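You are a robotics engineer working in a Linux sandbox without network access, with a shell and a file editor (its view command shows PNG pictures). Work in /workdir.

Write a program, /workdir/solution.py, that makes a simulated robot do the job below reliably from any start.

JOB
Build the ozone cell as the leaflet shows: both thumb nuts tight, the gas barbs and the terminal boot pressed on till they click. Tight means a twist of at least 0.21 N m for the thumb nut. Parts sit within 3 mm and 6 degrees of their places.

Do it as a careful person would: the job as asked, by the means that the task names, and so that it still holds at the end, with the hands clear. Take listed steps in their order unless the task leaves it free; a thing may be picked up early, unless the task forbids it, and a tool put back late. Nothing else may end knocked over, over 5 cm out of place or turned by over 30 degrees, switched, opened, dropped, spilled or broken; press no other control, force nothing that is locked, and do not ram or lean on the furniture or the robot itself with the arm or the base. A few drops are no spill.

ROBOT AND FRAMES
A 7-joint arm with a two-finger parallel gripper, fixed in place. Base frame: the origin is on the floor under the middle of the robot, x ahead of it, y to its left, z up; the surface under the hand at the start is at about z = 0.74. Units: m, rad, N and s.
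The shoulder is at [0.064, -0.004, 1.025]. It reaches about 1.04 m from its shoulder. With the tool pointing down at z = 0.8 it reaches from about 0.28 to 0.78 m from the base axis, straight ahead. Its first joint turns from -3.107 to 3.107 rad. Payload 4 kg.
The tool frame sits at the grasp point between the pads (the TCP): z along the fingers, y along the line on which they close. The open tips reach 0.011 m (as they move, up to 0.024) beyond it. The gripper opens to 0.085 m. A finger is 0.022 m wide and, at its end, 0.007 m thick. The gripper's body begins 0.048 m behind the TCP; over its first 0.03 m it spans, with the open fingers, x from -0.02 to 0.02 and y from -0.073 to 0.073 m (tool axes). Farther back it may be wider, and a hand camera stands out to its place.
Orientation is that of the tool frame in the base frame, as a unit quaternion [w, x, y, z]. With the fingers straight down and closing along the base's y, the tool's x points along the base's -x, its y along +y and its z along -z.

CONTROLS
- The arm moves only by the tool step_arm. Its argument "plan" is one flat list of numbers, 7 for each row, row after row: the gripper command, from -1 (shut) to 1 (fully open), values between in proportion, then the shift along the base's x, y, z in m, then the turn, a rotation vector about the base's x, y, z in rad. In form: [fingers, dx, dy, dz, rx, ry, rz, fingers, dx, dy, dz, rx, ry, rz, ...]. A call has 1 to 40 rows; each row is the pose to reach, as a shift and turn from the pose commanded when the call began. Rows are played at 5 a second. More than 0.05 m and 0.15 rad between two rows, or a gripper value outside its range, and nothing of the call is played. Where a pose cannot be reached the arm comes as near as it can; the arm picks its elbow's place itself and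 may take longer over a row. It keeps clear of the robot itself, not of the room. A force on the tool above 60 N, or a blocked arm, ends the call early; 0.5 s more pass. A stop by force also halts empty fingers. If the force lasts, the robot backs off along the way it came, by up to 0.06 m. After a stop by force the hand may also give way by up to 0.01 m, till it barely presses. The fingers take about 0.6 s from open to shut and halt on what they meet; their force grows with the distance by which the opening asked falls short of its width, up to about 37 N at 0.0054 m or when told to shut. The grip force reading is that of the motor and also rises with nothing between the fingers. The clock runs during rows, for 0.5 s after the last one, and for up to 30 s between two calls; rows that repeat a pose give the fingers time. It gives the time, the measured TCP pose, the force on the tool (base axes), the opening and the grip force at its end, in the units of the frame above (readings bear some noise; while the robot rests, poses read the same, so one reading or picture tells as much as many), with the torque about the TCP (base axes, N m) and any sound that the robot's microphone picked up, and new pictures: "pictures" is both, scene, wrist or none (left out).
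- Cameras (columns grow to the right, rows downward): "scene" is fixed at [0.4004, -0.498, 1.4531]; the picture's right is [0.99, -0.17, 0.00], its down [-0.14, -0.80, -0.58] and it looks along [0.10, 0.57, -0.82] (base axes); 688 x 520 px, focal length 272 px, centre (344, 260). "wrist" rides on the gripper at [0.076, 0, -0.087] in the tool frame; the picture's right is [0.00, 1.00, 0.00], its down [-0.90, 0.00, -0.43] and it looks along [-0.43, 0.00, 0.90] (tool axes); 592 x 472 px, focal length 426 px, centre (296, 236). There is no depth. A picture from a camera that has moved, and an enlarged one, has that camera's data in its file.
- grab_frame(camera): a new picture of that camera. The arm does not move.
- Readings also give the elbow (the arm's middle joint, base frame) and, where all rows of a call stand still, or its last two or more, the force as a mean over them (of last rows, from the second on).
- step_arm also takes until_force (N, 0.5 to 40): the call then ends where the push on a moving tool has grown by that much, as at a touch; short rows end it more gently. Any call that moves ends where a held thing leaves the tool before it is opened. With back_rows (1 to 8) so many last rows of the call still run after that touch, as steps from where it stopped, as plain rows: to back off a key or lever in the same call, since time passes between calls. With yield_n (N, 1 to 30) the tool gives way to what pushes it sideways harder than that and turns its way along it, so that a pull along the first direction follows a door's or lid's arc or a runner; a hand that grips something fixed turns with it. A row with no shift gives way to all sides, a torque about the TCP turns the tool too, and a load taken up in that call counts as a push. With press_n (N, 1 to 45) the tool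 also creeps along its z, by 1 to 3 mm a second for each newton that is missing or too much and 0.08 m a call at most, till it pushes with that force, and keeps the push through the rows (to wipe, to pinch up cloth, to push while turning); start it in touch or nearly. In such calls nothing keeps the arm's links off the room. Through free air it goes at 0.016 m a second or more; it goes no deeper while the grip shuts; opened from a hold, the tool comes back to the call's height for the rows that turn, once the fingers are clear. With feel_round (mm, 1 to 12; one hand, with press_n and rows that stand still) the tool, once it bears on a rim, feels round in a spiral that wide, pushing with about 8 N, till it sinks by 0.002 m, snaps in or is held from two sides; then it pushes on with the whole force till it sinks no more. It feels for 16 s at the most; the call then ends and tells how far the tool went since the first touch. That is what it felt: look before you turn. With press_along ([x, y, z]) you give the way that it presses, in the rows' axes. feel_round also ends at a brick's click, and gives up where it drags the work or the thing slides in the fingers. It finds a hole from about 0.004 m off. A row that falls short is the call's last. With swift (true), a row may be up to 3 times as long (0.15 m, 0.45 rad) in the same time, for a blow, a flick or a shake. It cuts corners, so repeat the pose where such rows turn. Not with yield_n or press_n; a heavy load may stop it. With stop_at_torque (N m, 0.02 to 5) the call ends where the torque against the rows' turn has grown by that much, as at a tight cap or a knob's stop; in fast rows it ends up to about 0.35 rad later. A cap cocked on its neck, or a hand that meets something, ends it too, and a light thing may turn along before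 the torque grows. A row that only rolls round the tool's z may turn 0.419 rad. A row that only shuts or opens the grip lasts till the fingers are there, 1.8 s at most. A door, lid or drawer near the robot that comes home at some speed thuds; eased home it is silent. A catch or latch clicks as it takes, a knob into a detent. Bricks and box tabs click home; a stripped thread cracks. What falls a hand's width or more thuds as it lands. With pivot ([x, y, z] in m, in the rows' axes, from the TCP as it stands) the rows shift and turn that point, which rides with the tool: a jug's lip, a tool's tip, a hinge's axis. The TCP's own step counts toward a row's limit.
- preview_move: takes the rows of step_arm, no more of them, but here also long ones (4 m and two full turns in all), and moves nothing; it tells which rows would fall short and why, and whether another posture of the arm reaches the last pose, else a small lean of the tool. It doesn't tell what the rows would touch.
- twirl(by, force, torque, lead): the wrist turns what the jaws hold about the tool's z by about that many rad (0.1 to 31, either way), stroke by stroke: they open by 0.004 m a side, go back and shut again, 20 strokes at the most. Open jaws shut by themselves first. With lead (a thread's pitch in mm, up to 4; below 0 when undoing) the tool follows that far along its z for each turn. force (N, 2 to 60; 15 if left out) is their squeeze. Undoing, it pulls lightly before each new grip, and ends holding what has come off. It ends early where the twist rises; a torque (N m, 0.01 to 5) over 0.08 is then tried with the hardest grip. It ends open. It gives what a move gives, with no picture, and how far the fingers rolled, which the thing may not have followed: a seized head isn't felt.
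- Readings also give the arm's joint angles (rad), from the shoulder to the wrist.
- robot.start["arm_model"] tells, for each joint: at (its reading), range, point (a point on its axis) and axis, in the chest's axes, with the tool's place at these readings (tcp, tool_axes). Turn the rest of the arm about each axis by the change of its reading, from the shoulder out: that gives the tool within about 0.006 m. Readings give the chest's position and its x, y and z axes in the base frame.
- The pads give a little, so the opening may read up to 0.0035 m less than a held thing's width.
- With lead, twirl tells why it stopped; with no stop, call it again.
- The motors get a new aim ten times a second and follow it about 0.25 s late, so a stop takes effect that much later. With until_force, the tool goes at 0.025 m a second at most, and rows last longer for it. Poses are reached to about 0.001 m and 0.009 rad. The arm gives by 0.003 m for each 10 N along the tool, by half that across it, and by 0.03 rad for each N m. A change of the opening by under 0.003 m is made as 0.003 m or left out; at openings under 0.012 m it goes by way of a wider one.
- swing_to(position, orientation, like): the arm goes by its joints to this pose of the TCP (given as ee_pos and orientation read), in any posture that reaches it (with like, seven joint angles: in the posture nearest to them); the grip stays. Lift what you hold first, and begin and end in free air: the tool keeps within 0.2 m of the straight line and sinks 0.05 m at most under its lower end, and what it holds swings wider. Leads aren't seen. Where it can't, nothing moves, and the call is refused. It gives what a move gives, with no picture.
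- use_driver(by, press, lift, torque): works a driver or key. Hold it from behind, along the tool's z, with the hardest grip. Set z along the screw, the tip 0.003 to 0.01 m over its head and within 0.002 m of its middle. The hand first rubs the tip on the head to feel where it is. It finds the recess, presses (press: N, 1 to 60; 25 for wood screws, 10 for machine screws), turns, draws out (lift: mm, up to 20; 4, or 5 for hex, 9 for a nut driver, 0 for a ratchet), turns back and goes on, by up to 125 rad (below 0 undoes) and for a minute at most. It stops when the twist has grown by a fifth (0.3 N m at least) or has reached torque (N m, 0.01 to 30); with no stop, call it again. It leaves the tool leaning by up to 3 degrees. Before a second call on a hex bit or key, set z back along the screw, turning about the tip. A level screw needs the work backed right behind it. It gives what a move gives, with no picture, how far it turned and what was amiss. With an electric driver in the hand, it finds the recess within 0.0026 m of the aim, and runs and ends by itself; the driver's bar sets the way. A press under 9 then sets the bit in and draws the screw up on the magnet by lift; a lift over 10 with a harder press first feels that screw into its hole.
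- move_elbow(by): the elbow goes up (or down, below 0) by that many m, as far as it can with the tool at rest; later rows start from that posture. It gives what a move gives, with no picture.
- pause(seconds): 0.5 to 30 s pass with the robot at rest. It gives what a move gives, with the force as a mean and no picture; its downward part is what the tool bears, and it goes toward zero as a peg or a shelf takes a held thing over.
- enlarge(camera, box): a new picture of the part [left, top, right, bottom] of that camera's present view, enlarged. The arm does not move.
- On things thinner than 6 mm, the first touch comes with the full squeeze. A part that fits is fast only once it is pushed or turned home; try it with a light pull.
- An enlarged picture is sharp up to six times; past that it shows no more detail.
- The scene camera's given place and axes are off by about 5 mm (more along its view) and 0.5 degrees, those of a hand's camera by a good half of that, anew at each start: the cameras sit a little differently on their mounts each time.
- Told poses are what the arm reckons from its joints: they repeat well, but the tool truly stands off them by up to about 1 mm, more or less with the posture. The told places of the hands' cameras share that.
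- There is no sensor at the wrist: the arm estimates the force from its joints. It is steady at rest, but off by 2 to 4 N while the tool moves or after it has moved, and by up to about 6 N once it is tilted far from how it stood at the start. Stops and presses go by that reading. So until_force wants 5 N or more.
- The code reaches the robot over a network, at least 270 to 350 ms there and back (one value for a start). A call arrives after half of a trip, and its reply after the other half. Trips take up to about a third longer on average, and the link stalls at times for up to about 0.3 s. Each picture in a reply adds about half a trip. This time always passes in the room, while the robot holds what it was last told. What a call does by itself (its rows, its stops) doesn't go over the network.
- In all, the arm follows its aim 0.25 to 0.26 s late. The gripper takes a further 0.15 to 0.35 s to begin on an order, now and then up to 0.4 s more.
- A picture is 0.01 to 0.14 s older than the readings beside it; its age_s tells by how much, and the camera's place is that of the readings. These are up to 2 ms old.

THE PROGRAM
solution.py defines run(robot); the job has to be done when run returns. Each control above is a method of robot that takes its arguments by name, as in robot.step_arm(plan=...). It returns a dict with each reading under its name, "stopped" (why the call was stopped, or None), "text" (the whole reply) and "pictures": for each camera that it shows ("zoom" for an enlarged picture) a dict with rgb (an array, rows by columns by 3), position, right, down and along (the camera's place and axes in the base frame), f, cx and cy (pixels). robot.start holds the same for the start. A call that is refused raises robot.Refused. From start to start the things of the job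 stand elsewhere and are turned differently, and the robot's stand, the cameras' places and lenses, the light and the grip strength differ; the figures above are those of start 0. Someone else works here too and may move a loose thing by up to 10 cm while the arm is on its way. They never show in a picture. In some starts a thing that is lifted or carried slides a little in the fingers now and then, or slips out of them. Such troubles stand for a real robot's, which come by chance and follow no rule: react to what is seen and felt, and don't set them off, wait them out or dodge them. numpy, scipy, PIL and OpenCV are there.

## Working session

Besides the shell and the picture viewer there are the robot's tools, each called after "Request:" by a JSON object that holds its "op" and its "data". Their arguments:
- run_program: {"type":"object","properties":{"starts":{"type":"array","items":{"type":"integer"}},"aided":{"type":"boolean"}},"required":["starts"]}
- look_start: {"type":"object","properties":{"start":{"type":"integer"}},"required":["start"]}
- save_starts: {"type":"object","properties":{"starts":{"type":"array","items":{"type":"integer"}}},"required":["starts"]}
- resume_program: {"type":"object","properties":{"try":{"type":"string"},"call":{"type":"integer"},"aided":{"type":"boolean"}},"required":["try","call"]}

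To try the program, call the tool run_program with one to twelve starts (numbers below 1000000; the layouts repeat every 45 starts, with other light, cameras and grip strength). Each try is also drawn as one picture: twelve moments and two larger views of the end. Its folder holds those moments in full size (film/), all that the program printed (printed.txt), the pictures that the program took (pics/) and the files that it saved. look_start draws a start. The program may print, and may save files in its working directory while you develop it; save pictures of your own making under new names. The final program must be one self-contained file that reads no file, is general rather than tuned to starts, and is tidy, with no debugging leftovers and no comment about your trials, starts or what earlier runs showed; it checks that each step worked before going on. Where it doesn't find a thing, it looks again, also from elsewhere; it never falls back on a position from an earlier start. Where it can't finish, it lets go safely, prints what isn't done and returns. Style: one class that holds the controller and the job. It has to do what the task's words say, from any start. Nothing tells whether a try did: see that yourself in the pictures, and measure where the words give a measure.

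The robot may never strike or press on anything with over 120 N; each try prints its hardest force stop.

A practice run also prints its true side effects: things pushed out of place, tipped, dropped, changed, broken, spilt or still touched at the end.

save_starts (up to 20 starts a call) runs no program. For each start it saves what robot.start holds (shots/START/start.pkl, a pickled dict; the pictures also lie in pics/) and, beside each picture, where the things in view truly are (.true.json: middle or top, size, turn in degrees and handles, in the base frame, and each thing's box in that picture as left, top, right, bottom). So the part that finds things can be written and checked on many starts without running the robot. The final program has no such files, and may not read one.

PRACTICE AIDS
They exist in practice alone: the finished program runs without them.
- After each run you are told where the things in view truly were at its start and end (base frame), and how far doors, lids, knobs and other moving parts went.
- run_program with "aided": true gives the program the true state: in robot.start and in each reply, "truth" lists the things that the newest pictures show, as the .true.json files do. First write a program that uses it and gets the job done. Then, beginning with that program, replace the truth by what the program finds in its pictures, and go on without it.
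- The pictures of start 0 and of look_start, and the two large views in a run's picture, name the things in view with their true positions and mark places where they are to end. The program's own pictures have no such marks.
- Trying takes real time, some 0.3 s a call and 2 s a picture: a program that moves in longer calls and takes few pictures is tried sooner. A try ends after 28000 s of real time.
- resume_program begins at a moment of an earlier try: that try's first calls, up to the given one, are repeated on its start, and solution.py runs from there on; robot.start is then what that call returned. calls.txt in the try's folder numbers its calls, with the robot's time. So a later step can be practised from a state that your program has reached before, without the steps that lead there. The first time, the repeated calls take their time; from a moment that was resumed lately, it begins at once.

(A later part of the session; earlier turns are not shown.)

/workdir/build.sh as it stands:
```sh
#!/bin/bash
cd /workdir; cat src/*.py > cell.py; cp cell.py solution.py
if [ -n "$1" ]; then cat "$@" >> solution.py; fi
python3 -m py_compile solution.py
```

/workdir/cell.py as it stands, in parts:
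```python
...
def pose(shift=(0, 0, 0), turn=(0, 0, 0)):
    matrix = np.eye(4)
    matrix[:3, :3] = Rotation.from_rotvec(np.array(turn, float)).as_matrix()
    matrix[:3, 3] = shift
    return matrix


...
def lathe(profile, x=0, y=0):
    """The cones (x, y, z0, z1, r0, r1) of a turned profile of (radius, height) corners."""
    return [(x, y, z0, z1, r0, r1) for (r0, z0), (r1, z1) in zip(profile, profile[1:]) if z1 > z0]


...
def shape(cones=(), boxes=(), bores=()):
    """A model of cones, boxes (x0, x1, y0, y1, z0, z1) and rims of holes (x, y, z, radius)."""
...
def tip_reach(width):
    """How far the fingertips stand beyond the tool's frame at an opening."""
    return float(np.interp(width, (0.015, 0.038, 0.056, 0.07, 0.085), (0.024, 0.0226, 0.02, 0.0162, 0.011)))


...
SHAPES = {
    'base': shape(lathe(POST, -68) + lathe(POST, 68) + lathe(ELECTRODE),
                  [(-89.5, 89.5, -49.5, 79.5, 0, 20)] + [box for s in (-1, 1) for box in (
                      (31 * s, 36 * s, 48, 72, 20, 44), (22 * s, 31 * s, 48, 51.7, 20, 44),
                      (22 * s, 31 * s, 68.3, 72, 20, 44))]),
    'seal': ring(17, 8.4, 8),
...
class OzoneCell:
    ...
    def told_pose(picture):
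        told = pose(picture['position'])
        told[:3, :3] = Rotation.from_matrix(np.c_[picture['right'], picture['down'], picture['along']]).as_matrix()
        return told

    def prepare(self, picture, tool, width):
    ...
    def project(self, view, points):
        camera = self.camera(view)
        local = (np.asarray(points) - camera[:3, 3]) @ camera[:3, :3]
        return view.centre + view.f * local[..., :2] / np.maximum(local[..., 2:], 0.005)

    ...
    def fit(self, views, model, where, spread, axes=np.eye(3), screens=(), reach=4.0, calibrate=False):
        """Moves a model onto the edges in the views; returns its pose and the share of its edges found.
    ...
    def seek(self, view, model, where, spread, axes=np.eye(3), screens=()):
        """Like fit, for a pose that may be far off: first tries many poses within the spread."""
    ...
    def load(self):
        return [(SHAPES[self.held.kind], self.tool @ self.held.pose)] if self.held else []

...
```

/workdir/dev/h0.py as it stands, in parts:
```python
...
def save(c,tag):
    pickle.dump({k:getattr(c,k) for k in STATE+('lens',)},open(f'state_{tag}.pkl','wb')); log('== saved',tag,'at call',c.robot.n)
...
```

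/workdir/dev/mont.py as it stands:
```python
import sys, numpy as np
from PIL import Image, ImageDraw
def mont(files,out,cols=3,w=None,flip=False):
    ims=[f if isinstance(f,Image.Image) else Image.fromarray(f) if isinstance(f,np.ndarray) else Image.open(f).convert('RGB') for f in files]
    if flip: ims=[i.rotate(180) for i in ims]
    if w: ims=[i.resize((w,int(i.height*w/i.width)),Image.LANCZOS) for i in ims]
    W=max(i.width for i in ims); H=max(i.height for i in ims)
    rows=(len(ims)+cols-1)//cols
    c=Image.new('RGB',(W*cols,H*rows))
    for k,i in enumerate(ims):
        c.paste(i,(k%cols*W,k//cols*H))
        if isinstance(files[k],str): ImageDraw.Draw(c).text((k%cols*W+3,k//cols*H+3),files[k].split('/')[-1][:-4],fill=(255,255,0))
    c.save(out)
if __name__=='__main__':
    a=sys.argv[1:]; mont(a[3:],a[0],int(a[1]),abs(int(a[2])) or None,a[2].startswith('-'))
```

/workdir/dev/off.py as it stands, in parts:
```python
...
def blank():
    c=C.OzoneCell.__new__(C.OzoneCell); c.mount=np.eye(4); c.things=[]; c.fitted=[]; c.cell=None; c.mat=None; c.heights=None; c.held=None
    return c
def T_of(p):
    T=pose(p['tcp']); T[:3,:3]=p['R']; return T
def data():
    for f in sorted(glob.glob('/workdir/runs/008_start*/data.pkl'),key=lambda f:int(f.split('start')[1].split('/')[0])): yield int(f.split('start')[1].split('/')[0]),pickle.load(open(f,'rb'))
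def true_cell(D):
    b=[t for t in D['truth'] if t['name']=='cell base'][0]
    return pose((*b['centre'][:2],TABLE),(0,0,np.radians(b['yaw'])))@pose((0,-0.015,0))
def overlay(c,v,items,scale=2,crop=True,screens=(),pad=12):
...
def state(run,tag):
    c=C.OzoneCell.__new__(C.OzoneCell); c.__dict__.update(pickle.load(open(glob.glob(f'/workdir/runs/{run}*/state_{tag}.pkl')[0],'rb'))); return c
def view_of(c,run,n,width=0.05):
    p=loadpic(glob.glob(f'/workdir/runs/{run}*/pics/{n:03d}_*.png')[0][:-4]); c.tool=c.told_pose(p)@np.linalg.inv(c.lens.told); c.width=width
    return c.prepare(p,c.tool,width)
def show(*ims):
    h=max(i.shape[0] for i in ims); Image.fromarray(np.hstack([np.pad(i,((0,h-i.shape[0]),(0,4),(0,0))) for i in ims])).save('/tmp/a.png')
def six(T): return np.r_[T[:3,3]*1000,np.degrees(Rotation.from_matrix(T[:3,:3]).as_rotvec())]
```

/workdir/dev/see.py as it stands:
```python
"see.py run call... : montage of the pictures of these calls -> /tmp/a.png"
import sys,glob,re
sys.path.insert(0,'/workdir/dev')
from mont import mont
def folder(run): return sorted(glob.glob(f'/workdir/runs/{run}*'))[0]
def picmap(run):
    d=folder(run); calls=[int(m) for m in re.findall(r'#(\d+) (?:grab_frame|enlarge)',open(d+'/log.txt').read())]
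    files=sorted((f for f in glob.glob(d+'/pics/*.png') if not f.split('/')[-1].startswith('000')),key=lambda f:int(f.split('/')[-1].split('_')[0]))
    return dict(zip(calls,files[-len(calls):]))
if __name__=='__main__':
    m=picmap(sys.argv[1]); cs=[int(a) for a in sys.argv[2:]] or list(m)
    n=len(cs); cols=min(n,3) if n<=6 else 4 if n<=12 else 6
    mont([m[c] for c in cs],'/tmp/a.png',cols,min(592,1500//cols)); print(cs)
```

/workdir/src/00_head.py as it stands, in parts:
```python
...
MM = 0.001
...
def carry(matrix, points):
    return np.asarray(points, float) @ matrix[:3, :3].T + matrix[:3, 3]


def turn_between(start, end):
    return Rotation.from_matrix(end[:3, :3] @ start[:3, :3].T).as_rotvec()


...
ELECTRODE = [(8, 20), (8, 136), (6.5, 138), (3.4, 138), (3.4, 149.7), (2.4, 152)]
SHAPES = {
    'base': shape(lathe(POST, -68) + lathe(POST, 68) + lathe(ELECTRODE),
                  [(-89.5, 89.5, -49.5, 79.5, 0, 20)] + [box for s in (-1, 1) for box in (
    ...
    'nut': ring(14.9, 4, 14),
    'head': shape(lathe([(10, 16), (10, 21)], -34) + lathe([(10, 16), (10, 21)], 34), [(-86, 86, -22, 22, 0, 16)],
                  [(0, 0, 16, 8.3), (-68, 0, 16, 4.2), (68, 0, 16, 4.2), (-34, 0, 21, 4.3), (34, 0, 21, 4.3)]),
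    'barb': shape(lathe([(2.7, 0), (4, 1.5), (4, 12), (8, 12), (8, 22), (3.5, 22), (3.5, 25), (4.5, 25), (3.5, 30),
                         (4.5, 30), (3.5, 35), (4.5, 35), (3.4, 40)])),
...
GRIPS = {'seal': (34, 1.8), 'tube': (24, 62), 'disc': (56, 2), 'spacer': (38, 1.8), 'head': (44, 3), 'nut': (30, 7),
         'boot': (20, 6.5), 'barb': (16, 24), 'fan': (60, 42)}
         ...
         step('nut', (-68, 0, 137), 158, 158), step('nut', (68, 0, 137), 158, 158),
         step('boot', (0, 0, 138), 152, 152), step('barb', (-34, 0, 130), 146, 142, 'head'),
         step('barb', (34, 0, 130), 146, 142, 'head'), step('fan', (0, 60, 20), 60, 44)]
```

```bash
cd /workdir; grep -v "^observe\|^confirm\|swing_to" runs/019_start3/log.txt | cut -c1-150
```

```text
   #1 grab_frame
      fit ['tube'] d [ 0.11  0.18 -0.07 -0.09 -0.13 -0.  ] 0.61
      fit ['tube'] d [-0.18 -0.1  -0.03 -0.14  0.08  0.  ] 0.89
      fit ['base'] d [-0.81  0.28  0.03  0.   -0.    0.02] 0.76
align (tube) -> T[661.8 177.9 768. ] 0.3s
   #2 step_arm 4r  t 159.6 [661.9 176.1 967.5] F [-0.  1.  1.] w 0.024 40.1   
   #3 step_arm 1r {'until_force': 5} t 160.9 [661.5 176.4 956.7] F [2. 1. 0.] w 0.024 39.7   
   #4 step_arm 4r {'until_force': 35} t 167.1 [664.6 177.9 844.6] F [-5. -2. 28.] w 0.0236 39.8   
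foot 18.8
   #5 step_arm 1r  t 168.9 [665.  178.1 844.6] F [-2.  0.  4.] w 0.0328 0.0   
   #6 step_arm 5r  t 170.7 [ 661.9  176.7 1005.9] F [1. 2. 0.] w 0.0328 0.0   
   #7 grab_frame
   TRUE tube seal [-183.   312.3    3.8] 41.0 0 [0.74, 0.748]
   TRUE tube seal [-1.  -1.1 25. ] -38.0 0 [0.761, 0.769]
   TRUE ceramic tube [-1.  -1.1 71. ] 13.0 0 [0.769, 0.853]
== saved done1 at call 7
   TRUE tube seal [-183.   312.3    3.8] 41.0 0 [0.74, 0.748]
   TRUE tube seal [-1.  -1.1 25. ] -38.0 0 [0.761, 0.769]
plan (seal/u[373. -39.]s1.76 seal) -> plan(0.29 direct=True lean=0) 0.1s
   #8 step_arm 1r  t 172.8 [ 661.9  176.7 1005.9] F [0. 1. 0.] w 0.0417 0.1   
   #10 grab_frame
plan (seal/u[372. -38.]s1.81 seal) -> plan(0.28 direct=True lean=0) 0.1s
   #11 step_arm 5r  t 180.1 [371.7 -38.  774.7] F [2. 1. 2.] w 0.0417 0.1   
   #12 step_arm 1r {'until_force': 8} t 181.4 [371.6 -37.7 764.9] F [ 0.  1. -1.] w 0.0417 0.1   
   #13 step_arm 1r  t 182.6 [372.1 -37.8 764.8] F [ 0.  2. -1.] w 0.0313 5.0   
   #14 step_arm 5r  t 184.5 [372.  -38.1 865.3] F [ 2. -0. -0.] w 0.0313 5.7   
take (seal/u[372. -38.]s1.81 T[371.8 -38.2 764.5]) -> True 0.0s
== saved hover11 at call 15
   #16 grab_frame
      fit ['seal'] d [-0.89  0.54 -0.65 -0.1   1.51 -0.02] 0.54
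      fit ['seal'] d [-0.13  0.19  0.12  0.1  -0.14 -0.04] 0.64
      fit ['base'] d [ 0.08 -0.06 -0.01  0.01  0.01  0.01] 0.72
align (seal) -> T[661.9 177.8 852. ] 0.3s
[-1.09  0.5  -0.13 -0.17  0.14 -0.05]
   TRUE tube seal [  0.7  30.1 181.9] 18.0 0 [0.918, 0.926]
   TRUE tube seal [-0.9 -1.1 25. ] -38.0 0 [0.761, 0.769]
   #17 step_arm 4r  t 191.0 [662.9 176.9 906.7] F [0. 1. 0.] w 0.0325 8.2   
   #18 step_arm 1r {'until_force': 5} t 192.6 [663.7 177.3 900. ] F [-0.  2.  0.] w 0.0332 12.0 stopped in row 1: FORCE;  
foot 134.9
   #19 step_arm 1r  t 194.0 [663.4 177.2 900. ] F [1. 2. 0.] w 0.0332 37.6   
  probe 20.0 foot 134.4 [0.7 2.3 3.3] [-0.31, 0.01, 0.2] [-0.28 -0.2 ] 
  probe 17.0 foot 133.7 [-2.   1.6  7. ] [-0.38, 0.01, 0.19] [0.02 0.1 ] 
  probe 14.0 foot 131.9 [0.4 2.5 8.2] [-0.4, 0.04, 0.25] [-0.18  0.1 ] 
  probe 11.0 foot 129.5 [-1.5  2.3  9.6] [-0.36, 0.05, 0.2] [ 0.32 -0.  ] 
  probe 8.0 foot 126.8 [0.4 4.  9.4] [-0.56, 0.18, 0.07] [ 0.12 -0.2 ] 
  probe 5.0 foot 124.0 [0.3 3.3 9.1] [-0.39, 0.08, 0.16] [ 0.12 -0.1 ] 
  probe 2.0 foot 121.1 [-0.   2.7  9.9] [-0.36, 0.06, 0.14] [0.22 0.1 ] 
  probe -1.0 foot 117.5 [-0.4  1.4 10.6] [-0.21, 0.07, 0.19] [ 0.12 -0.  ] 
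  probe -4.0 foot 115.2 [-0.8  1.  11.1] [-0.24, 0.13, 0.21] [ 0.02 -0.1 ] 
  probe -7.0 foot 112.5 [-0.6  0.9 11.9] [-0.23, 0.23, 0.23] [ 0.22 -0.2 ] 
  probe -10.0 foot 112.4 [-2.9 -0.4 16.8] [-0.27, 0.35, 0.23] [ 0.32 -0.1 ] 
  probe -13.0 foot 112.2 [-3.8 -0.1 20.8] [-0.18, 0.39, 0.22] [ 0.32 -0.2 ] 
  probe -16.0 foot 112.2 [-5.  -0.4 24. ] [-0.22, 0.38, 0.21] [ 0.32 -0.2 ] 
  probe -19.0 foot 112.1 [-6.3 -0.8 28. ] [-0.27, 0.37, 0.21] [ 0.32 -0.2 ] 
  probe -22.0 foot 112.2 [-7.7 -1.2 32. ] [-0.31, 0.34, 0.19] [ 0.22 -0.  ] 
  probe -25.0 foot 110.7 [-7.7 -1.5 34.7] [-0.32, 0.42, 0.1] [ 0.42 -0.1 ] 
  probe -28.0 foot 107.7 [-6.4 -2.3 34.3] [-0.27, 0.44, 0.28] [1.42 0.1 ] 
   #37 step_arm 1r  t 221.0 [664.5 177.2 872.5] F [1. 1. 3.] w 0.0417 0.0   
   #38 step_arm 3r  t 222.5 [662.5 177.2 945.7] F [1. 2. 1.] w 0.0417 0.1   
   #39 grab_frame
   TRUE tube seal [ -0.9  -1.  117. ] 20.0 0 [0.853, 0.861]
   TRUE tube seal [-0.9 -1.1 25. ] -38.0 0 [0.761, 0.769]
== saved done11 at call 39
plan (head/u[ 527. -202.]s1.79 head) -> plan(0.62 direct=True lean=0) 0.0s
   #40 step_arm 1r  t 224.5 [662.6 177.  945.1] F [1. 1. 1.] w 0.0517 0.1   
   #42 step_arm 2r  t 228.5 [ 526.8 -202.1  864.3] F [0. 2. 1.] w 0.0517 0.0   
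   #43 grab_frame
plan (head/u[ 528. -201.]s1.57 head) -> plan(0.43 direct=True lean=0) 0.0s
   #44 step_arm 4r  t 230.8 [ 528.  -201.4  786.9] F [-0.  2. -0.] w 0.0517 0.0   
   #45 step_arm 1r {'until_force': 8} t 232.5 [ 527.3 -201.3  764.9] F [-0. -0. -1.] w 0.0517 0.2   
   #46 step_arm 1r  t 234.4 [ 527.3 -201.3  765.4] F [-0. -0. -1.] w 0.044 39.9   
   #47 step_arm 5r  t 236.5 [ 527.9 -201.3  865.6] F [ 1.  0. -2.] w 0.044 39.8   
take (head/u[ 528. -201.]s1.57 T[ 527.8 -201.2  765. ]) -> True 0.0s
   #48 step_arm 2r  t 237.8 [ 527.2 -201.   943.5] F [ 2.  2. -0.] w 0.044 39.5   
== saved hover12 at call 49
   #50 grab_frame
      fit ['head'] d [ 0.13  0.58 -0.36  0.43  0.08 -0.11] 0.52
      fit ['head'] d [ 0.07 -0.14 -0.08 -0.47 -0.12 -0.02] 0.57
      fit ['base'] d [-0.1  -0.24  0.03 -0.    0.    0.01] 0.63
align (head) -> T[661.9 177.5 861.1] 0.3s
[-0.64  0.25 -1.12  0.    1.23 -0.05]
   TRUE cell head [-28.8  -0.8 188. ] 96.0 0 [0.917, 0.939]
   #51 step_arm 3r  t 247.5 [662.6 176.9 928.5] F [ 1.  1. -2.] w 0.044 39.5   
   #52 grab_frame
  probe 40.0 foot 160.9 [ 0.5  1.4 -2. ] [0.02, 0.09, 0.0] [ 0.01 -0.28] 
  probe 38.0 foot 158.8 [ 0.7  1.5 -1.4] [-0.1, 0.05, 0.07] [ 0.21 -0.38] 
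  probe 36.0 foot 157.2 [ 0.8  1.2 -1.1] [-0.11, 0.07, 0.1] [ 0.01 -0.18] 
  probe 34.0 foot 155.3 [ 0.1  1.  -0.8] [-0.1, 0.04, 0.12] [ 0.31 -0.08] 
  probe 32.0 foot 153.2 [ 1.   1.5 -1.2] [-0.28, 0.14, 0.11] [-0.49  0.02] 
  probe 30.0 foot 150.9 [ 0.6  0.8 -1.2] [-0.12, 0.03, 0.11] [-0.09 -0.18] 
  probe 28.0 foot 148.8 [ 0.3  0.8 -1. ] [-0.14, 0.01, 0.14] [-0.09 -0.08] 
  probe 26.0 foot 147.3 [ 0.5  1.1 -0.7] [-0.15, 0.04, 0.18] [ 0.11 -0.18] 
  probe 24.0 foot 144.5 [ 1.1  0.6 -0.9] [-0.06, 0.12, 0.24] [-0.09 -0.18] 
  probe 22.0 foot 143.1 [ 1.1  0.8 -0.7] [-0.13, 0.1, 0.22] [ 0.01 -0.08] 
  probe 20.0 foot 140.7 [ 0.2  0.5 -0.7] [-0.12, 0.04, 0.26] [ 0.01 -0.18] 
  probe 18.0 foot 139.1 [ 0.2  0.1 -0.7] [0.0, 0.08, 0.2] [ 0.21 -0.28] 
  probe 16.0 foot 136.8 [ 0.4 -0.5 -1.3] [0.0, 0.14, 0.22] [-0.39 -0.28] 
  probe 14.0 foot 135.1 [ 0.3  0.5 -1.1] [-0.23, 0.1, 0.22] [-0.29 -0.28] 
  probe 12.0 foot 132.9 [ 0.5  1.3 -2.1] [-0.26, 0.2, 0.21] [ 0.01 -0.18] 
  probe 10.0 foot 131.3 [ 0.6  0.6 -1.8] [-0.07, 0.16, 0.24] [ 0.01 -0.38] 
  probe 8.0 foot 129.2 [ 0.3  0.1 -2.2] [0.05, 0.15, 0.23] [ 0.21 -0.18] 
  probe 6.0 foot 126.6 [ 1.3 -0.4 -1.4] [0.09, 0.18, 0.29] [-0.39 -0.38] 
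  probe 4.0 foot 125.4 [ 0.5 -0.2 -0.7] [0.03, 0.2, 0.3] [-0.39 -0.48] 
  probe 2.0 foot 122.5 [ 0.3  0.2 -1.1] [0.02, 0.27, 0.22] [-0.19 -0.28] 
  probe -0.0 foot 121.9 [ 0.7 -1.   0. ] [0.0, 0.3, 0.18] [ 0.21 -0.38] 
  probe -2.0 foot 121.3 [ 0.6 -1.   2.8] [0.24, 0.28, 0.12] [ 0.31 -0.68] 
  probe -4.0 foot 120.7 [ 0.7 -1.3  5.3] [0.31, 0.32, 0.11] [ 0.41 -0.28] 
  probe -6.0 foot 120.7 [-1.8 -1.6  8.1] [0.26, 0.29, 0.14] [ 0.51 -0.28] 
  probe -8.0 foot 120.7 [-0.8 -1.9 10.4] [0.22, 0.39, 0.13] [ 0.51 -0.28] 
  probe -10.0 foot 120.7 [-1.7 -2.2 13.1] [0.22, 0.43, 0.14] [ 0.51 -0.28] 
   #79 grab_frame
   TRUE cell head [  0.4  -1.2 131.9] 96.0 0 [0.861, 0.883]
== saved head at call 79
```

```bash
cd /workdir; cat > /tmp/f.py <<'E'
import sys,re; sys.path[:0]=['/workdir/dev']
from off import *
from see import picmap
ims=[]
run='019'
for tag,call in (('hover12',50),('head',79)):
    c=state(run,tag); n=int(picmap(run)[call].split('/')[-1].split('_')[0]); v=view_of(c,run,n,.044)
    T0=c.tool@state(run,'hover12').held.pose
    T,s=c.seek(v,SHAPES['head'],T0,(0.002,0.0004,0.002,0.01,0.06,0.01),c.tool[:3,:3]); print(six(np.linalg.inv(T0)@T),s)
    ims.append(overlay(c,v,[('head',T)],scale=2,pad=25))
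show(*ims)
E
python3 /tmp/f.py
```

```text
[-0.58  1.17 -1.21 -0.23  1.31  0.16] 0.5645975913494855
[-0.32  1.24 -1.5  -0.01  1.63  0.14] 0.5597736929039859
```

View /tmp/a.png

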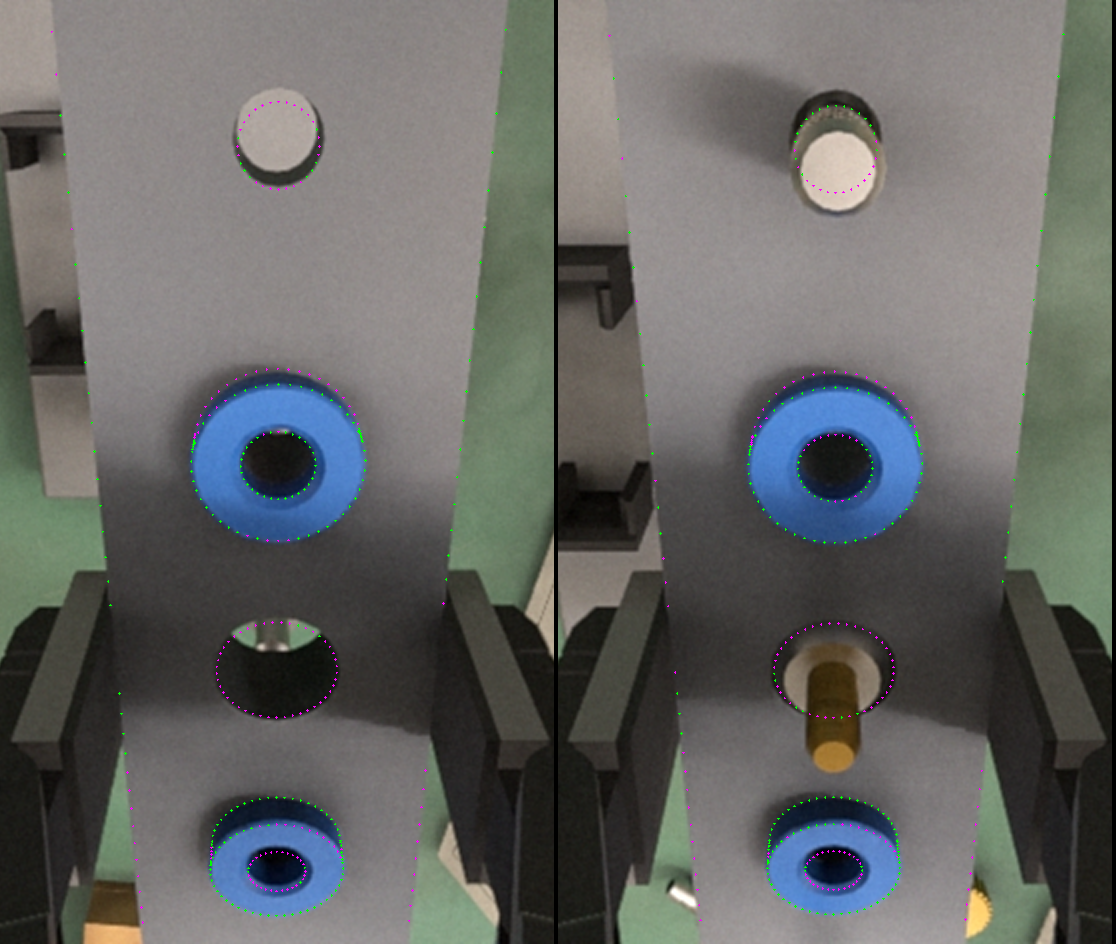

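```bash
cd /workdir; cat > /tmp/f.py <<'E'
import sys,re; sys.path[:0]=['/workdir/dev']
from off import *
from see import picmap
cases=[]
for run,tag,call in (('019','hover12',50),('019','head',79),('017','hover12',62),('019','done11',43),('017','done11',55),('017','done12',68)):
    c=state(run,tag); n=int(picmap(run)[call].split('/')[-1].split('_')[0]); v=view_of(c,run,n,.044 if call in (50,79,62) else .052)
    if call in (43,55): T0=[t for t in c.things if t.kind=='head'][0].pose; sp=(0.004,0.004,0.0003,0.001,0.001,0.03)
    elif call==68: T0=c.cell@pose((0,0,.1445),(0,-0.06,0)); sp=(0.002,0.002,0.003,0.02,0.06,0.01)
    else: T0=c.tool@state(run,'hover12').held.pose; sp=(0.001,0.001,0.001,0.005,0.008,0.005)
    T,s=c.seek(v,SHAPES['head'],T0,sp); cases.append([c,v,T,sp,T0]); print(run,call,s)
def model(p):
    L,W,H,cx,cr,ch,hx,hr,mr,pr,pi,pd=p
    return shape(lathe([(cr,H),(cr,ch)],-cx)+lathe([(cr,H),(cr,ch)],cx),[(-L,L,-W,W,0,H)],[(0,0,H,mr),(-hx,0,H,hr),(hx,0,H,hr),(-cx,0,ch,pr),(cx,0,ch,pr)])
p=np.array([86,22,16,34,10,21,68,4.5,8.5,5.3,4.3,1.])
def score(p,upd=False):
    m=model(p); t=[]
    for k in cases:
        c,v,T,sp,T0=k; T,s=c.fit([v],m,T,np.array(sp),reach=2.5); t.append(s)
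        if upd: k[2]=T; print('  ',six(np.linalg.inv(T0)@T),round(s,2))
    return np.mean(t)
best=score(p,True)
for st in (0.6,0.3,0.3,0.15):
    for i in range(10):
        for d in (st,-st):
            while True:
                q=p.copy(); q[i]+=d; s=score(q)
                if s>best+0.001: best,p=s,q
                else: break
    print(p,best); best=score(p,True)
show(*[overlay(c,v,[(model(p),T)],scale=1.6,pad=25) for c,v,T,_,_ in cases[:2]+cases[3:5]])
E
time python3 /tmp/f.py
```

```text
019 50 0.5253170775532415
019 79 0.46662535630738133
017 62 0.5314666050666068
019 43 0.6090202123514441
017 55 0.6253875913714071
017 68 0.506421629014252
   [-0.2   1.2  -0.53 -0.24  0.41  0.14] 0.47
   [ 0.73  1.34 -2.69 -0.05  0.53  0.11] 0.51
   [-1.15  1.5  -0.55  0.    0.66 -0.  ] 0.61
   [ 0.37 -1.32 -0.04  0.01 -0.02  0.3 ] 0.62
   [-0.11 -1.27  0.1   0.    0.    0.02] 0.64
   [-0.    1.06  0.92 -0.57 -1.52  0.37] 0.47
[86.  22.  16.6 33.4 10.  21.  68.   4.5  8.5  5.3  4.3  1. ] 0.6698611602360386
   [-0.56  1.19 -1.18 -0.25  0.46  0.14] 0.7
   [ 0.17  1.37 -1.97 -0.05  0.52  0.02] 0.58
   [-1.1   1.45 -0.57 -0.02  0.59  0.04] 0.73
   [ 0.17 -1.3  -0.15  0.01 -0.01  0.3 ] 0.72
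   [-0.17 -1.26 -0.08  0.    0.01  0.03] 0.73
   [ 0.07  0.93  0.24 -1.16 -2.2   0.42] 0.56
[86.3 22.  16.3 33.4 10.  21.  68.   4.5  8.5  5.3  4.3  1. ] 0.6952649269299255
   [-0.75  1.18 -0.8  -0.19  0.42  0.12] 0.71
   [-0.22  1.29 -1.3  -0.03  0.55  0.02] 0.64
   [-0.78  1.5  -0.63 -0.02  0.3  -0.  ] 0.77
   [ 0.32 -1.32 -0.21  0.01 -0.    0.31] 0.73
   [-0.05 -1.27 -0.16  0.    0.01  0.03] 0.72
   [ 0.4   0.68  0.16 -1.97 -2.77  0.49] 0.6
[86.3 22.  16.3 33.1 10.  20.7 68.   4.5  8.5  5.6  4.3  1. ] 0.739988515379603
   [-0.79  1.19 -0.64 -0.16  0.26  0.12] 0.74
   [-0.67  1.21 -0.75 -0.05  0.56  0.08] 0.69
   [-0.73  1.48 -0.54 -0.04  0.03 -0.03] 0.79
   [ 0.34 -1.33 -0.27  0.01  0.01  0.32] 0.77
   [ 0.   -1.29 -0.26  0.    0.02  0.02] 0.77
   [ 0.44  0.45  0.14 -2.96 -3.07  0.51] 0.68
[86.3  22.15 16.3  33.1  10.   20.7  68.    4.5   8.5   5.45  4.3   1.  ] 0.754070384273502
   [-0.58  1.2  -0.91 -0.14  0.08  0.12] 0.74
   [-0.56  1.21 -0.91 -0.11  0.49  0.14] 0.69
   [-0.65  1.48 -0.68 -0.05 -0.16 -0.05] 0.79
   [ 0.37 -1.32 -0.38  0.01  0.01  0.31] 0.79
   [ 0.06 -1.27 -0.43  0.    0.03  0.02] 0.8
   [ 0.47  0.35  0.11 -3.74 -3.17  0.51] 0.72
real	0m14.950s
user	0m14.882s
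sys	0m0.199s
```

View /tmp/a.png

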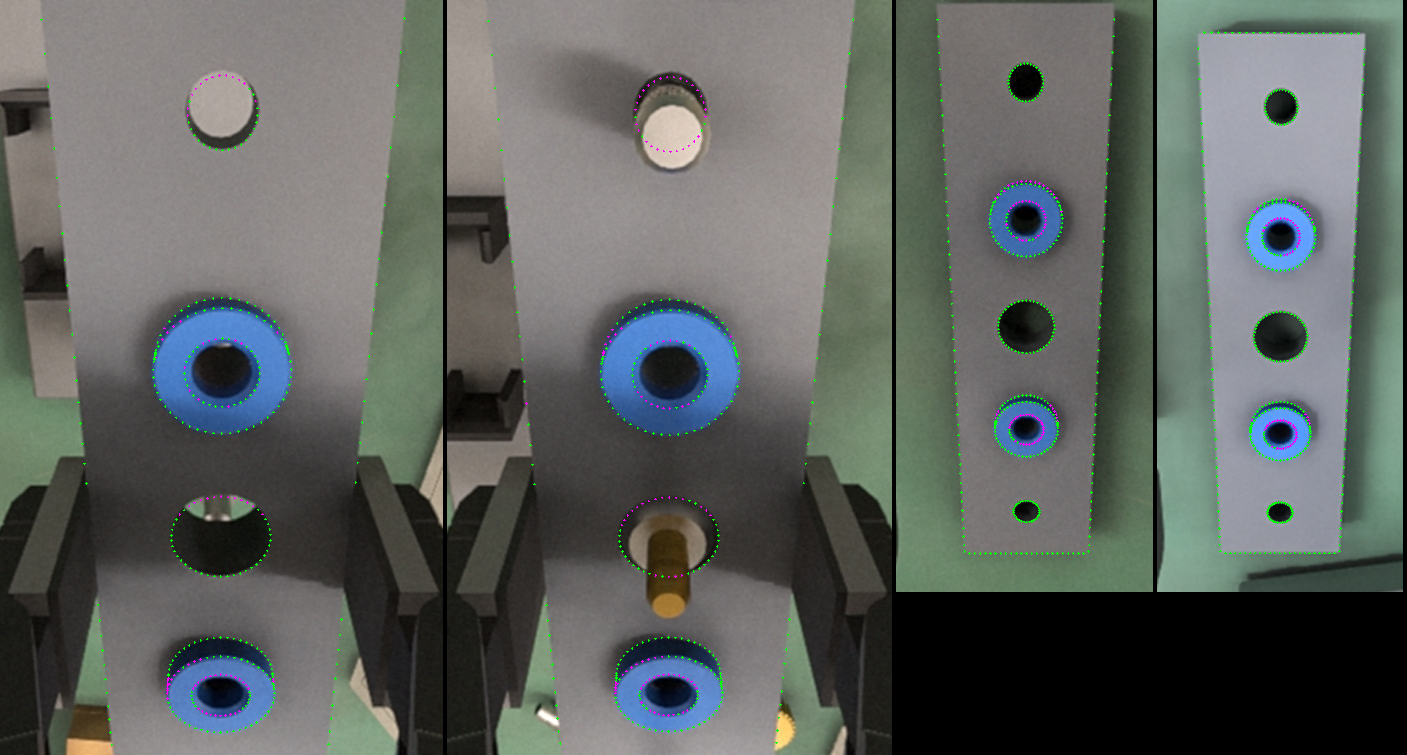

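```bash
cd /workdir; python3 - <<'E'
s=open('src/00_head.py').read()
a=s.index("    'head': shape("); b=s.index("    'barb': shape(")
s=s[:a]+"""    'head': shape(lathe(COLLAR, -33) + lathe(COLLAR, 33), [(-86, 86, -22, 22, 0, 16)],
                  [(0, 0, 16, 8.5), (-68, 0, 16, 4.5), (68, 0, 16, 4.5), (-33, 0, 20.5, 5.4), (33, 0, 20.5, 5.4)]),
"""+s[b:]
s=s.replace("SHAPES = {\n","COLLAR = [(10, 16), (10, 20.5)]\nSHAPES = {\n").replace("(-34, 0, 130)","(-33, 0, 130)").replace("(34, 0, 130)","(33, 0, 130)")
open('src/00_head.py','w').write(s)
E
./build.sh; cat > /tmp/f.py <<'E'
import sys,re; sys.path[:0]=['/workdir/dev']
from off import *
from see import picmap
for run in ('014','015','016','017','018_start3','019'):
    log=open(glob.glob(f'/workdir/runs/{run}*/log.txt')[0]).read()
    for tag,call in re.findall(r'saved (hover\d+) at call (\d+)',log):
        c=state(run,tag); call=int(call)+1
        if call not in picmap(run) or c.held is None or c.held.kind=='seal': continue
        n=int(picmap(run)[call].split('/')[-1].split('_')[0]); v=view_of(c,run,n,GRIPS[c.held.kind][0]*MM)
        m=SHAPES[c.held.kind]; T0=c.tool@c.held.pose
        T,s=c.seek(v,m,T0,(0.002,0.001,0.002,0.01,0.06,0.01),c.tool[:3,:3]); L=np.linalg.inv(c.tool)@T
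        print(run,tag,c.held.kind,'prior',carry(c.held.pose,m.middle)*1000,'fit-prior',(carry(L,m.middle)-carry(c.held.pose,m.middle))*1000,'y',(carry(L,m.middle)[1]*1000).round(2),np.degrees(turn_between(c.held.pose,L)),round(s,2))
    print('   mount',six(c.mount))
E
python3 /tmp/f.py
```

```text
014 hover1 tube prior [ 5.13 -0.3  44.97] fit-prior [1.55 1.72 0.17] y 1.42 [-0.56 -0.35  0.23] 0.86
014 hover2 disc prior [ 0.26 -0.1  16.99] fit-prior [0.39 1.22 1.67] y 1.12 [ 0.4   0.62 -0.2 ] 0.64
014 hover3 spacer prior [ 0.3  -0.15 20.75] fit-prior [-0.05  1.4   1.81] y 1.25 [ 0.48 -1.55 -0.1 ] 0.64
014 hover4 disc prior [ 0.33  0.17 17.36] fit-prior [0.36 0.97 1.66] y 1.14 [ 0.15  0.77 -0.46] 0.67
014 hover5 spacer prior [ 0.07  0.15 20.28] fit-prior [0.1  1.1  1.93] y 1.25 [ 0.03 -1.43  0.17] 0.67
   mount [-1.99 -3.17 -6.9   0.17  0.03 -0.02]
015 hover6 disc prior [-0.07  0.21 16.97] fit-prior [0.4  0.94 1.57] y 1.15 [ 0.16  0.8  -0.11] 0.66
015 hover7 spacer prior [ 0.01  0.22 20.36] fit-prior [-3.84 -3.05  0.81] y -2.82 [-0.62  1.72  0.46] 0.2
   mount [-1.99 -3.17 -6.9   0.17  0.03 -0.02]
016 hover7 spacer prior [ 0.13  0.11 20.6 ] fit-prior [-0.15  1.2  -0.39] y 1.3 [ 0.13 -2.   -0.04] 0.64
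016 hover8 disc prior [-0.39 -0.24 17.78] fit-prior [0.79 1.38 1.53] y 1.14 [-0.28  1.01  0.22] 0.68
   mount [-1.99 -3.17 -6.9   0.17  0.03 -0.02]
017 hover9 spacer prior [-8.04 -0.16 22.26] fit-prior [2.29 0.91 1.23] y 0.76 [0.15 0.28 0.14] 0.69
017 hover10 disc prior [-0.03 -0.18 17.23] fit-prior [0.74 1.35 1.66] y 1.16 [ 0.15  0.89 -0.09] 0.67
017 hover12 head prior [-0.05 -0.36 14.98] fit-prior [0.99 1.48 0.07] y 1.12 [-0.33 -0.05  0.05] 0.76
017 hover13 nut prior [-0.13 -0.03 23.33] fit-prior [-3.59  1.08  5.53] y 1.05 [-0.17 -1.94  0.58] 0.54
   mount [-1.99 -3.17 -6.9   0.17  0.03 -0.02]
018_start3 hover1 tube prior [ 0.18  0.08 43.36] fit-prior [0.56 1.   0.06] y 1.09 [-0.83 -0.17 -0.11] 0.89
   mount [-1.67 -0.26  3.3   0.16 -0.05 -0.07]
019 hover12 head prior [ 0.07 -0.52 14.87] fit-prior [0.78 1.24 0.35] y 0.72 [-0.18  0.2  -0.12] 0.73
   mount [-1.67 -0.26  3.3   0.16 -0.05 -0.07]
```

```bash
cd /workdir; cat > /tmp/f.py <<'E'
import sys,re; sys.path[:0]=['/workdir/dev']
from off import *
from see import picmap
ims=[]
for run,tag,call,w in (('015','hover7',24,0.0),('017','done12',3,0.085),('017','hover12',62,0.044)):
    c=state(run,tag); n=int(picmap(run)[call].split('/')[-1].split('_')[0]); v=view_of(c,run,n,w); v.screens=[]
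    im=cv2.resize(v.rgb,None,fx=2,fy=2,interpolation=cv2.INTER_CUBIC)
    for s in (-1,0,1):
        P=[(0.011,s*w/2,z) for z in np.linspace(tip_reach(w)-0.038,tip_reach(w),20)]+[(x,s*w/2,tip_reach(w)) for x in np.linspace(-0.011,0.011,12)]
        for p in c.project(v,carry(c.tool,P)): cv2.circle(im,tuple(np.round(((p+.5)*2-.5)*8).astype(int)),8,(255,0,255),-1,shift=3)
    ims.append(im[520:])
Image.fromarray(np.vstack(ims)).save('/tmp/a.png')
E
python3 /tmp/f.py
```

```text
(no output)
```

View /tmp/a.png

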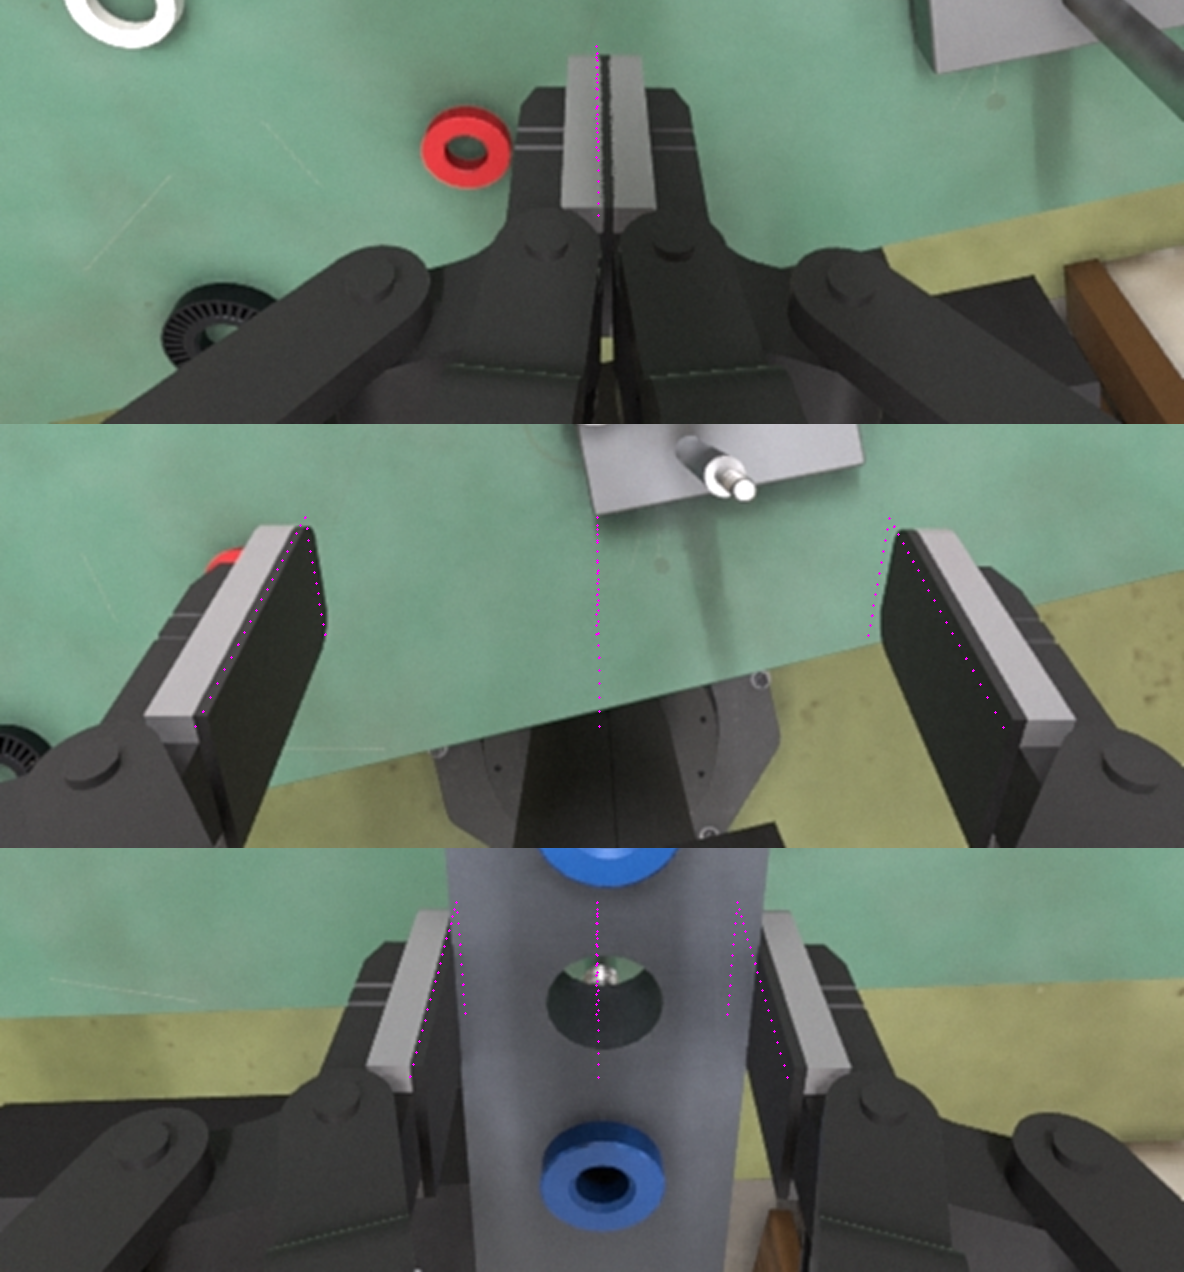

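```bash
cd /workdir; sed -n 1,30p dev/t_cal.py | cut -c1-170; cat > /tmp/f.py <<'E'
import sys,re; sys.path[:0]=['/workdir/dev']
from off import *
pads=shape(boxes=[(-11,11,s*42.7,s*49.8,-27,10.5) for s in (-1,1)])
ims=[]
for n,D in data():
    c=blank(); c.cell=true_cell(D); views=[]
    for p in D['base']:
        v=c.prepare(p,T_of(p),0.085); v.tool=T_of(p); views.append(v)
    for reach in (14,8,4,2.5):
        c.cell,s=c.fit(views,SHAPES['base'],c.cell,(0.004,0.004,0.0003,0.001,0.001,0.03),reach=reach,calibrate=True)
    out=[]
    for v in views:
        v.screens=[]; T,s2=c.seek(v,pads,v.tool,(0.002,0.002,0.002,0,0,0),v.tool[:3,:3]); out.append((np.linalg.inv(v.tool)@T)[:3,3]*1000)
    print(n,six(c.mount),round(s,2),np.mean(out,0),np.std(out,0),round(s2,2))
show(overlay(c,v,[(pads,T)]))
E
python3 /tmp/f.py
```

```text
from off import *
import time
ims=[]
for s,D in data():
    c=blank(); V=[c.prepare(p,T_of(p),0.085) for p in D['base']]; T0=true_cell(D); m=SHAPES['base']; t=time.time()
    T=T0
    for reach in (10,5,3):
        T,sup=c.fit(V,m,T,[.004,.004,.0003,1e-4,1e-4,.03],reach=reach,calibrate=True)
    each=[c.fit([v],m,T,[.002]*3+[1e-4,1e-4,.01],reach=2)[0] for v in V]
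    print(s,round(sup,2),(T[:3,3]-T0[:3,3])*1000,np.degrees(turn_between(T0,T))[2].round(2),'mount',c.mount[:3,3]*1000,np.degrees(turn_between(np.eye(4),c.mount)),'scatte
    if s in (1,5): ims.append(overlay(c,V[1],[('base',T)],2.6))
mont(ims,'/tmp/a.png',2)
1 [ 1.85 -2.26  7.77 -0.08 -0.13 -0.08] 0.76 [-0.28 -0.09  1.1 ] [0.7  0.52 0.14] 0.62
2 [-2.12 -3.33 -6.72  0.15  0.05  0.01] 0.77 [-0.34  0.08  0.25] [0.94 0.9  0.87] 0.49
4 [-0.21 -0.45 -4.21  0.04 -0.12 -0.07] 0.77 [-0.06  0.08  1.21] [0.82 0.69 0.13] 0.58
5 [-0.05 -2.63 -0.26 -0.06 -0.12 -0.05] 0.78 [-0.45  0.1   1.47] [0.81 0.76 0.12] 0.55
8 [-3.81  1.21 -0.28  0.04 -0.01 -0.02] 0.76 [-0.51 -0.09 -0.29] [0.89 0.69 0.31] 0.55
12 [ 2.27  1.61  1.23 -0.   -0.17 -0.2 ] 0.77 [-0.31  0.06  1.36] [0.82 0.67 0.2 ] 0.6
15 [0.76 1.74 0.14 0.21 0.07 0.05] 0.73 [-0.05  0.17  0.83] [0.86 0.68 0.26] 0.5
17 [-0.49 -0.68 -3.59  0.13 -0.16 -0.04] 0.79 [-0.2  -0.    1.22] [0.56 0.57 0.09] 0.63
```

```bash
cd /workdir; cat > /tmp/f.py <<'E'
import sys,re; sys.path[:0]=['/workdir/dev']
from off import *
for n,D in list(data())[:4]:
    c=blank()
    print(n)
    for p in D['base']+D['survey'][::2]:
        T=T_of(p); K=c.told_pose(p); L=np.linalg.inv(T)@K
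        print('  ',L[:3,3]*1000,'in base',(K[:3,3]-carry(T,(0.076,0,-0.087)))*1000,np.degrees(Rotation.from_matrix(L[:3,:3]).as_rotvec()),p.get('age_s'))
E
python3 /tmp/f.py | head -30; python3 - <<'E'
import pickle,numpy as np
from scipy.spatial.transform import Rotation
for s in range(8):
    d=pickle.load(open(f'/workdir/shots/{s}/start.pkl','rb')); R=Rotation.from_quat(np.roll(d['orientation'],-1)).as_matrix()
    print(s,d['ee_pos'],(R.T@(np.array(d['pictures']['wrist']['position'])-d['ee_pos'])*1000).round(2))
E
```

```text
1
   [ 76.71   0.23 -87.39] in base [-0.72 -0.21  0.39] [-20.11 -19.99  88.44] 0.039
   [ 75.59   0.56 -87.29] in base [-0.69  0.03  0.29] [-19.84 -20.02  88.42] 0.039
   [ 75.87  -0.88 -87.19] in base [-0.61  0.65  0.19] [-19.94 -19.98  88.4 ] 0.022
   [ 77.05  -0.6  -87.3 ] in base [-1.09  0.54  0.3 ] [-19.97 -19.92  88.49] 0.031
   [ 76.23  -0.99 -87.  ] in base [-0.72  0.71  0.1 ] [-20.03 -19.93  88.39] 0.021
   [ 76.38  -0.99 -87.59] in base [-0.24  0.96  0.7 ] [-20.11 -19.89  88.31] 0.03
   [ 75.73   0.25 -87.53] in base [-0.52 -0.09  0.36] [-19.92 -19.91  88.45] 0.019
   [ 76.     0.34 -87.55] in base [-0.41  0.01  0.5 ] [-19.99 -19.93  88.43] 0.021
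2
   [ 76.29   1.37 -87.9 ] in base [-0.88  1.09  0.9 ] [-20.01 -20.04  88.27] 0.105
   [ 74.85   0.14 -87.33] in base [-0.65  0.96  0.33] [-19.91 -20.04  88.33] 0.109
   [ 76.1   -0.94 -87.44] in base [-0.34  0.89  0.44] [-19.95 -20.    88.44] 0.099
   [ 77.76   0.28 -87.53] in base [-0.56  1.69  0.53] [-20.07 -19.93  88.34] 0.106
   [ 77.35  -1.13 -87.27] in base [-0.35  1.54  0.82] [-19.96 -19.88  88.31] 0.109
   [ 76.73  -1.64 -87.64] in base [-0.17  1.67  0.9 ] [-19.98 -19.97  88.28] 0.115
   [ 75.84  -1.8  -88.32] in base [-0.07  1.93  1.12] [-19.97 -19.92  88.25] 0.092
   [ 75.27  -0.98 -87.88] in base [0.26 1.4  0.49] [-20.04 -19.93  88.25] 0.112
4
   [ 76.85  -0.64 -87.25] in base [-0.34 -1.01  0.25] [-19.92 -20.07  88.17] 0.023
   [ 77.29   0.35 -87.24] in base [ 0.44 -1.26  0.23] [-19.96 -19.87  88.3 ] 0.024
   [ 75.76   0.99 -87.39] in base [ 0.37 -0.95  0.39] [-20.11 -19.95  88.31] 0.037
   [ 75.65  -0.14 -87.  ] in base [ 0.09 -0.37 -0.  ] [-20.04 -20.12  88.25] 0.041
   [ 76.1    0.56 -87.83] in base [ 0.33 -0.53  0.8 ] [-20.06 -19.97  88.19] 0.027
   [ 76.48   0.85 -87.58] in base [ 0.45 -0.74  0.73] [-19.98 -19.96  88.18] 0.036
   [ 76.69   0.12 -86.91] in base [ 0.59 -0.33  0.21] [-19.93 -19.84  88.22] 0.029
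   [ 77.7    0.3  -86.68] in base [ 0.65 -1.57  0.43] [-19.9  -19.93  88.29] 0.038
5
   [ 76.3   -0.95 -87.37] in base [ 0.54 -0.84  0.37] [-19.91 -20.    88.29] 0.04
   [ 77.3   -0.09 -87.09] in base [ 1.06 -0.76  0.09] [-20.03 -19.91  88.42] 0.021
0 [0.3382, 0.3254, 1.0662] [ 75.2   0.1 -87.5]
1 [0.4335, 0.1538, 1.0439] [ 77.5    0.14 -87.4 ]
2 [0.3995, 0.1471, 0.9986] [ 76.8   1.  -87.4]
3 [0.4433, 0.3144, 1.043] [ 76.6    0.55 -87.4 ]
4 [0.4601, 0.2891, 1.0393] [ 76.5  -1.1 -87.3]
5 [0.4799, -0.0968, 1.0035] [ 75.03  -0.4  -87.55]
6 [0.5031, 0.0116, 1.0239] [ 76.42  -0.85 -87.55]
7 [0.4644, 0.1475, 1.0771] [ 76.92   1.   -87.65]
```

```bash
cd /workdir; cat > /tmp/f.py <<'E'
import sys,re; sys.path[:0]=['/workdir/dev']
from off import *
for n,D in data():
  for mode in (0,1):
    c=blank(); c.cell=true_cell(D); views=[]
    Ls=[np.linalg.inv(T_of(p))@c.told_pose(p) for p in D['base']]
    L=pose(np.mean([l[:3,3] for l in Ls],0),Rotation.from_matrix([l[:3,:3] for l in Ls]).mean().as_rotvec())
    for p in D['base']:
        v=c.prepare(p,T_of(p),0.085); views.append(v)
        if mode: v.told=T_of(p)@L
    for reach in (14,8,4,2.5):
        c.cell,s=c.fit(views,SHAPES['base'],c.cell,(0.004,0.004,0.0003,0.001,0.001,0.03),reach=reach,calibrate=True)
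    each=[c.fit([v],SHAPES['base'],c.cell,[.002]*3+[1e-4,1e-4,.01],reach=3)[0][:3,3]*1000 for v in views]
    print(n,'tool' if mode else 'cam ',round(s,2),'scatter',np.std(each,0),'vs truth',(c.cell-true_cell(D))[:3,3]*1000,six(L) if mode else '')
E
python3 /tmp/f.py
```

```text
1 cam  0.76 scatter [0.08 0.1  0.07] vs truth [-0.54 -0.39  0.04] 
1 tool 0.76 scatter [0.07 0.09 0.07] vs truth [ 0.05 -0.96  0.01] [ 76.31  -0.17 -87.3  -19.97 -19.98  88.44]
2 cam  0.77 scatter [0.06 0.05 0.11] vs truth [-0.65  1.81 -0.03] 
2 tool 0.74 scatter [0.11 0.12 0.18] vs truth [-0.37  0.58 -0.02] [ 76.25   0.21 -87.55 -19.98 -20.    88.35]
4 cam  0.77 scatter [0.03 0.09 0.16] vs truth [ 0.13 -1.74 -0.03] 
4 tool 0.74 scatter [0.17 0.13 0.09] vs truth [-0.13 -0.35 -0.03] [ 76.39   0.14 -87.22 -20.01 -20.    88.26]
5 cam  0.78 scatter [0.05 0.06 0.15] vs truth [ 0.65 -0.94  0.  ] 
5 tool 0.77 scatter [0.07 0.09 0.07] vs truth [-0.35 -0.11  0.  ] [ 76.33   0.11 -87.22 -20.01 -19.97  88.41]
8 cam  0.76 scatter [0.08 0.06 0.15] vs truth [-1.97 -2.   -0.04] 
8 tool 0.69 scatter [0.31 0.18 0.33] vs truth [-0.86 -1.12 -0.02] [ 76.3   -0.14 -87.56 -19.96 -19.99  88.46]
12 cam  0.77 scatter [0.09 0.04 0.03] vs truth [ 1.42  0.85 -0.02] 
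12 tool 0.77 scatter [0.05 0.02 0.19] vs truth [ 0.7   0.55 -0.03] [ 76.23   0.07 -87.52 -20.   -20.    88.43]
15 cam  0.73 scatter [0.07 0.08 0.19] vs truth [ 0.63 -0.51 -0.02] 
15 tool 0.7 scatter [0.07 0.34 0.09] vs truth [0.08 0.22 0.02] [ 76.4    0.07 -87.5  -19.97 -19.96  88.38]
17 cam  0.79 scatter [0.09 0.02 0.08] vs truth [ 1.07  0.22 -0.01] 
17 tool 0.76 scatter [0.08 0.09 0.12] vs truth [ 0.84 -0.01 -0.01] [ 76.35  -0.15 -87.48 -20.01 -19.99  88.39]
```

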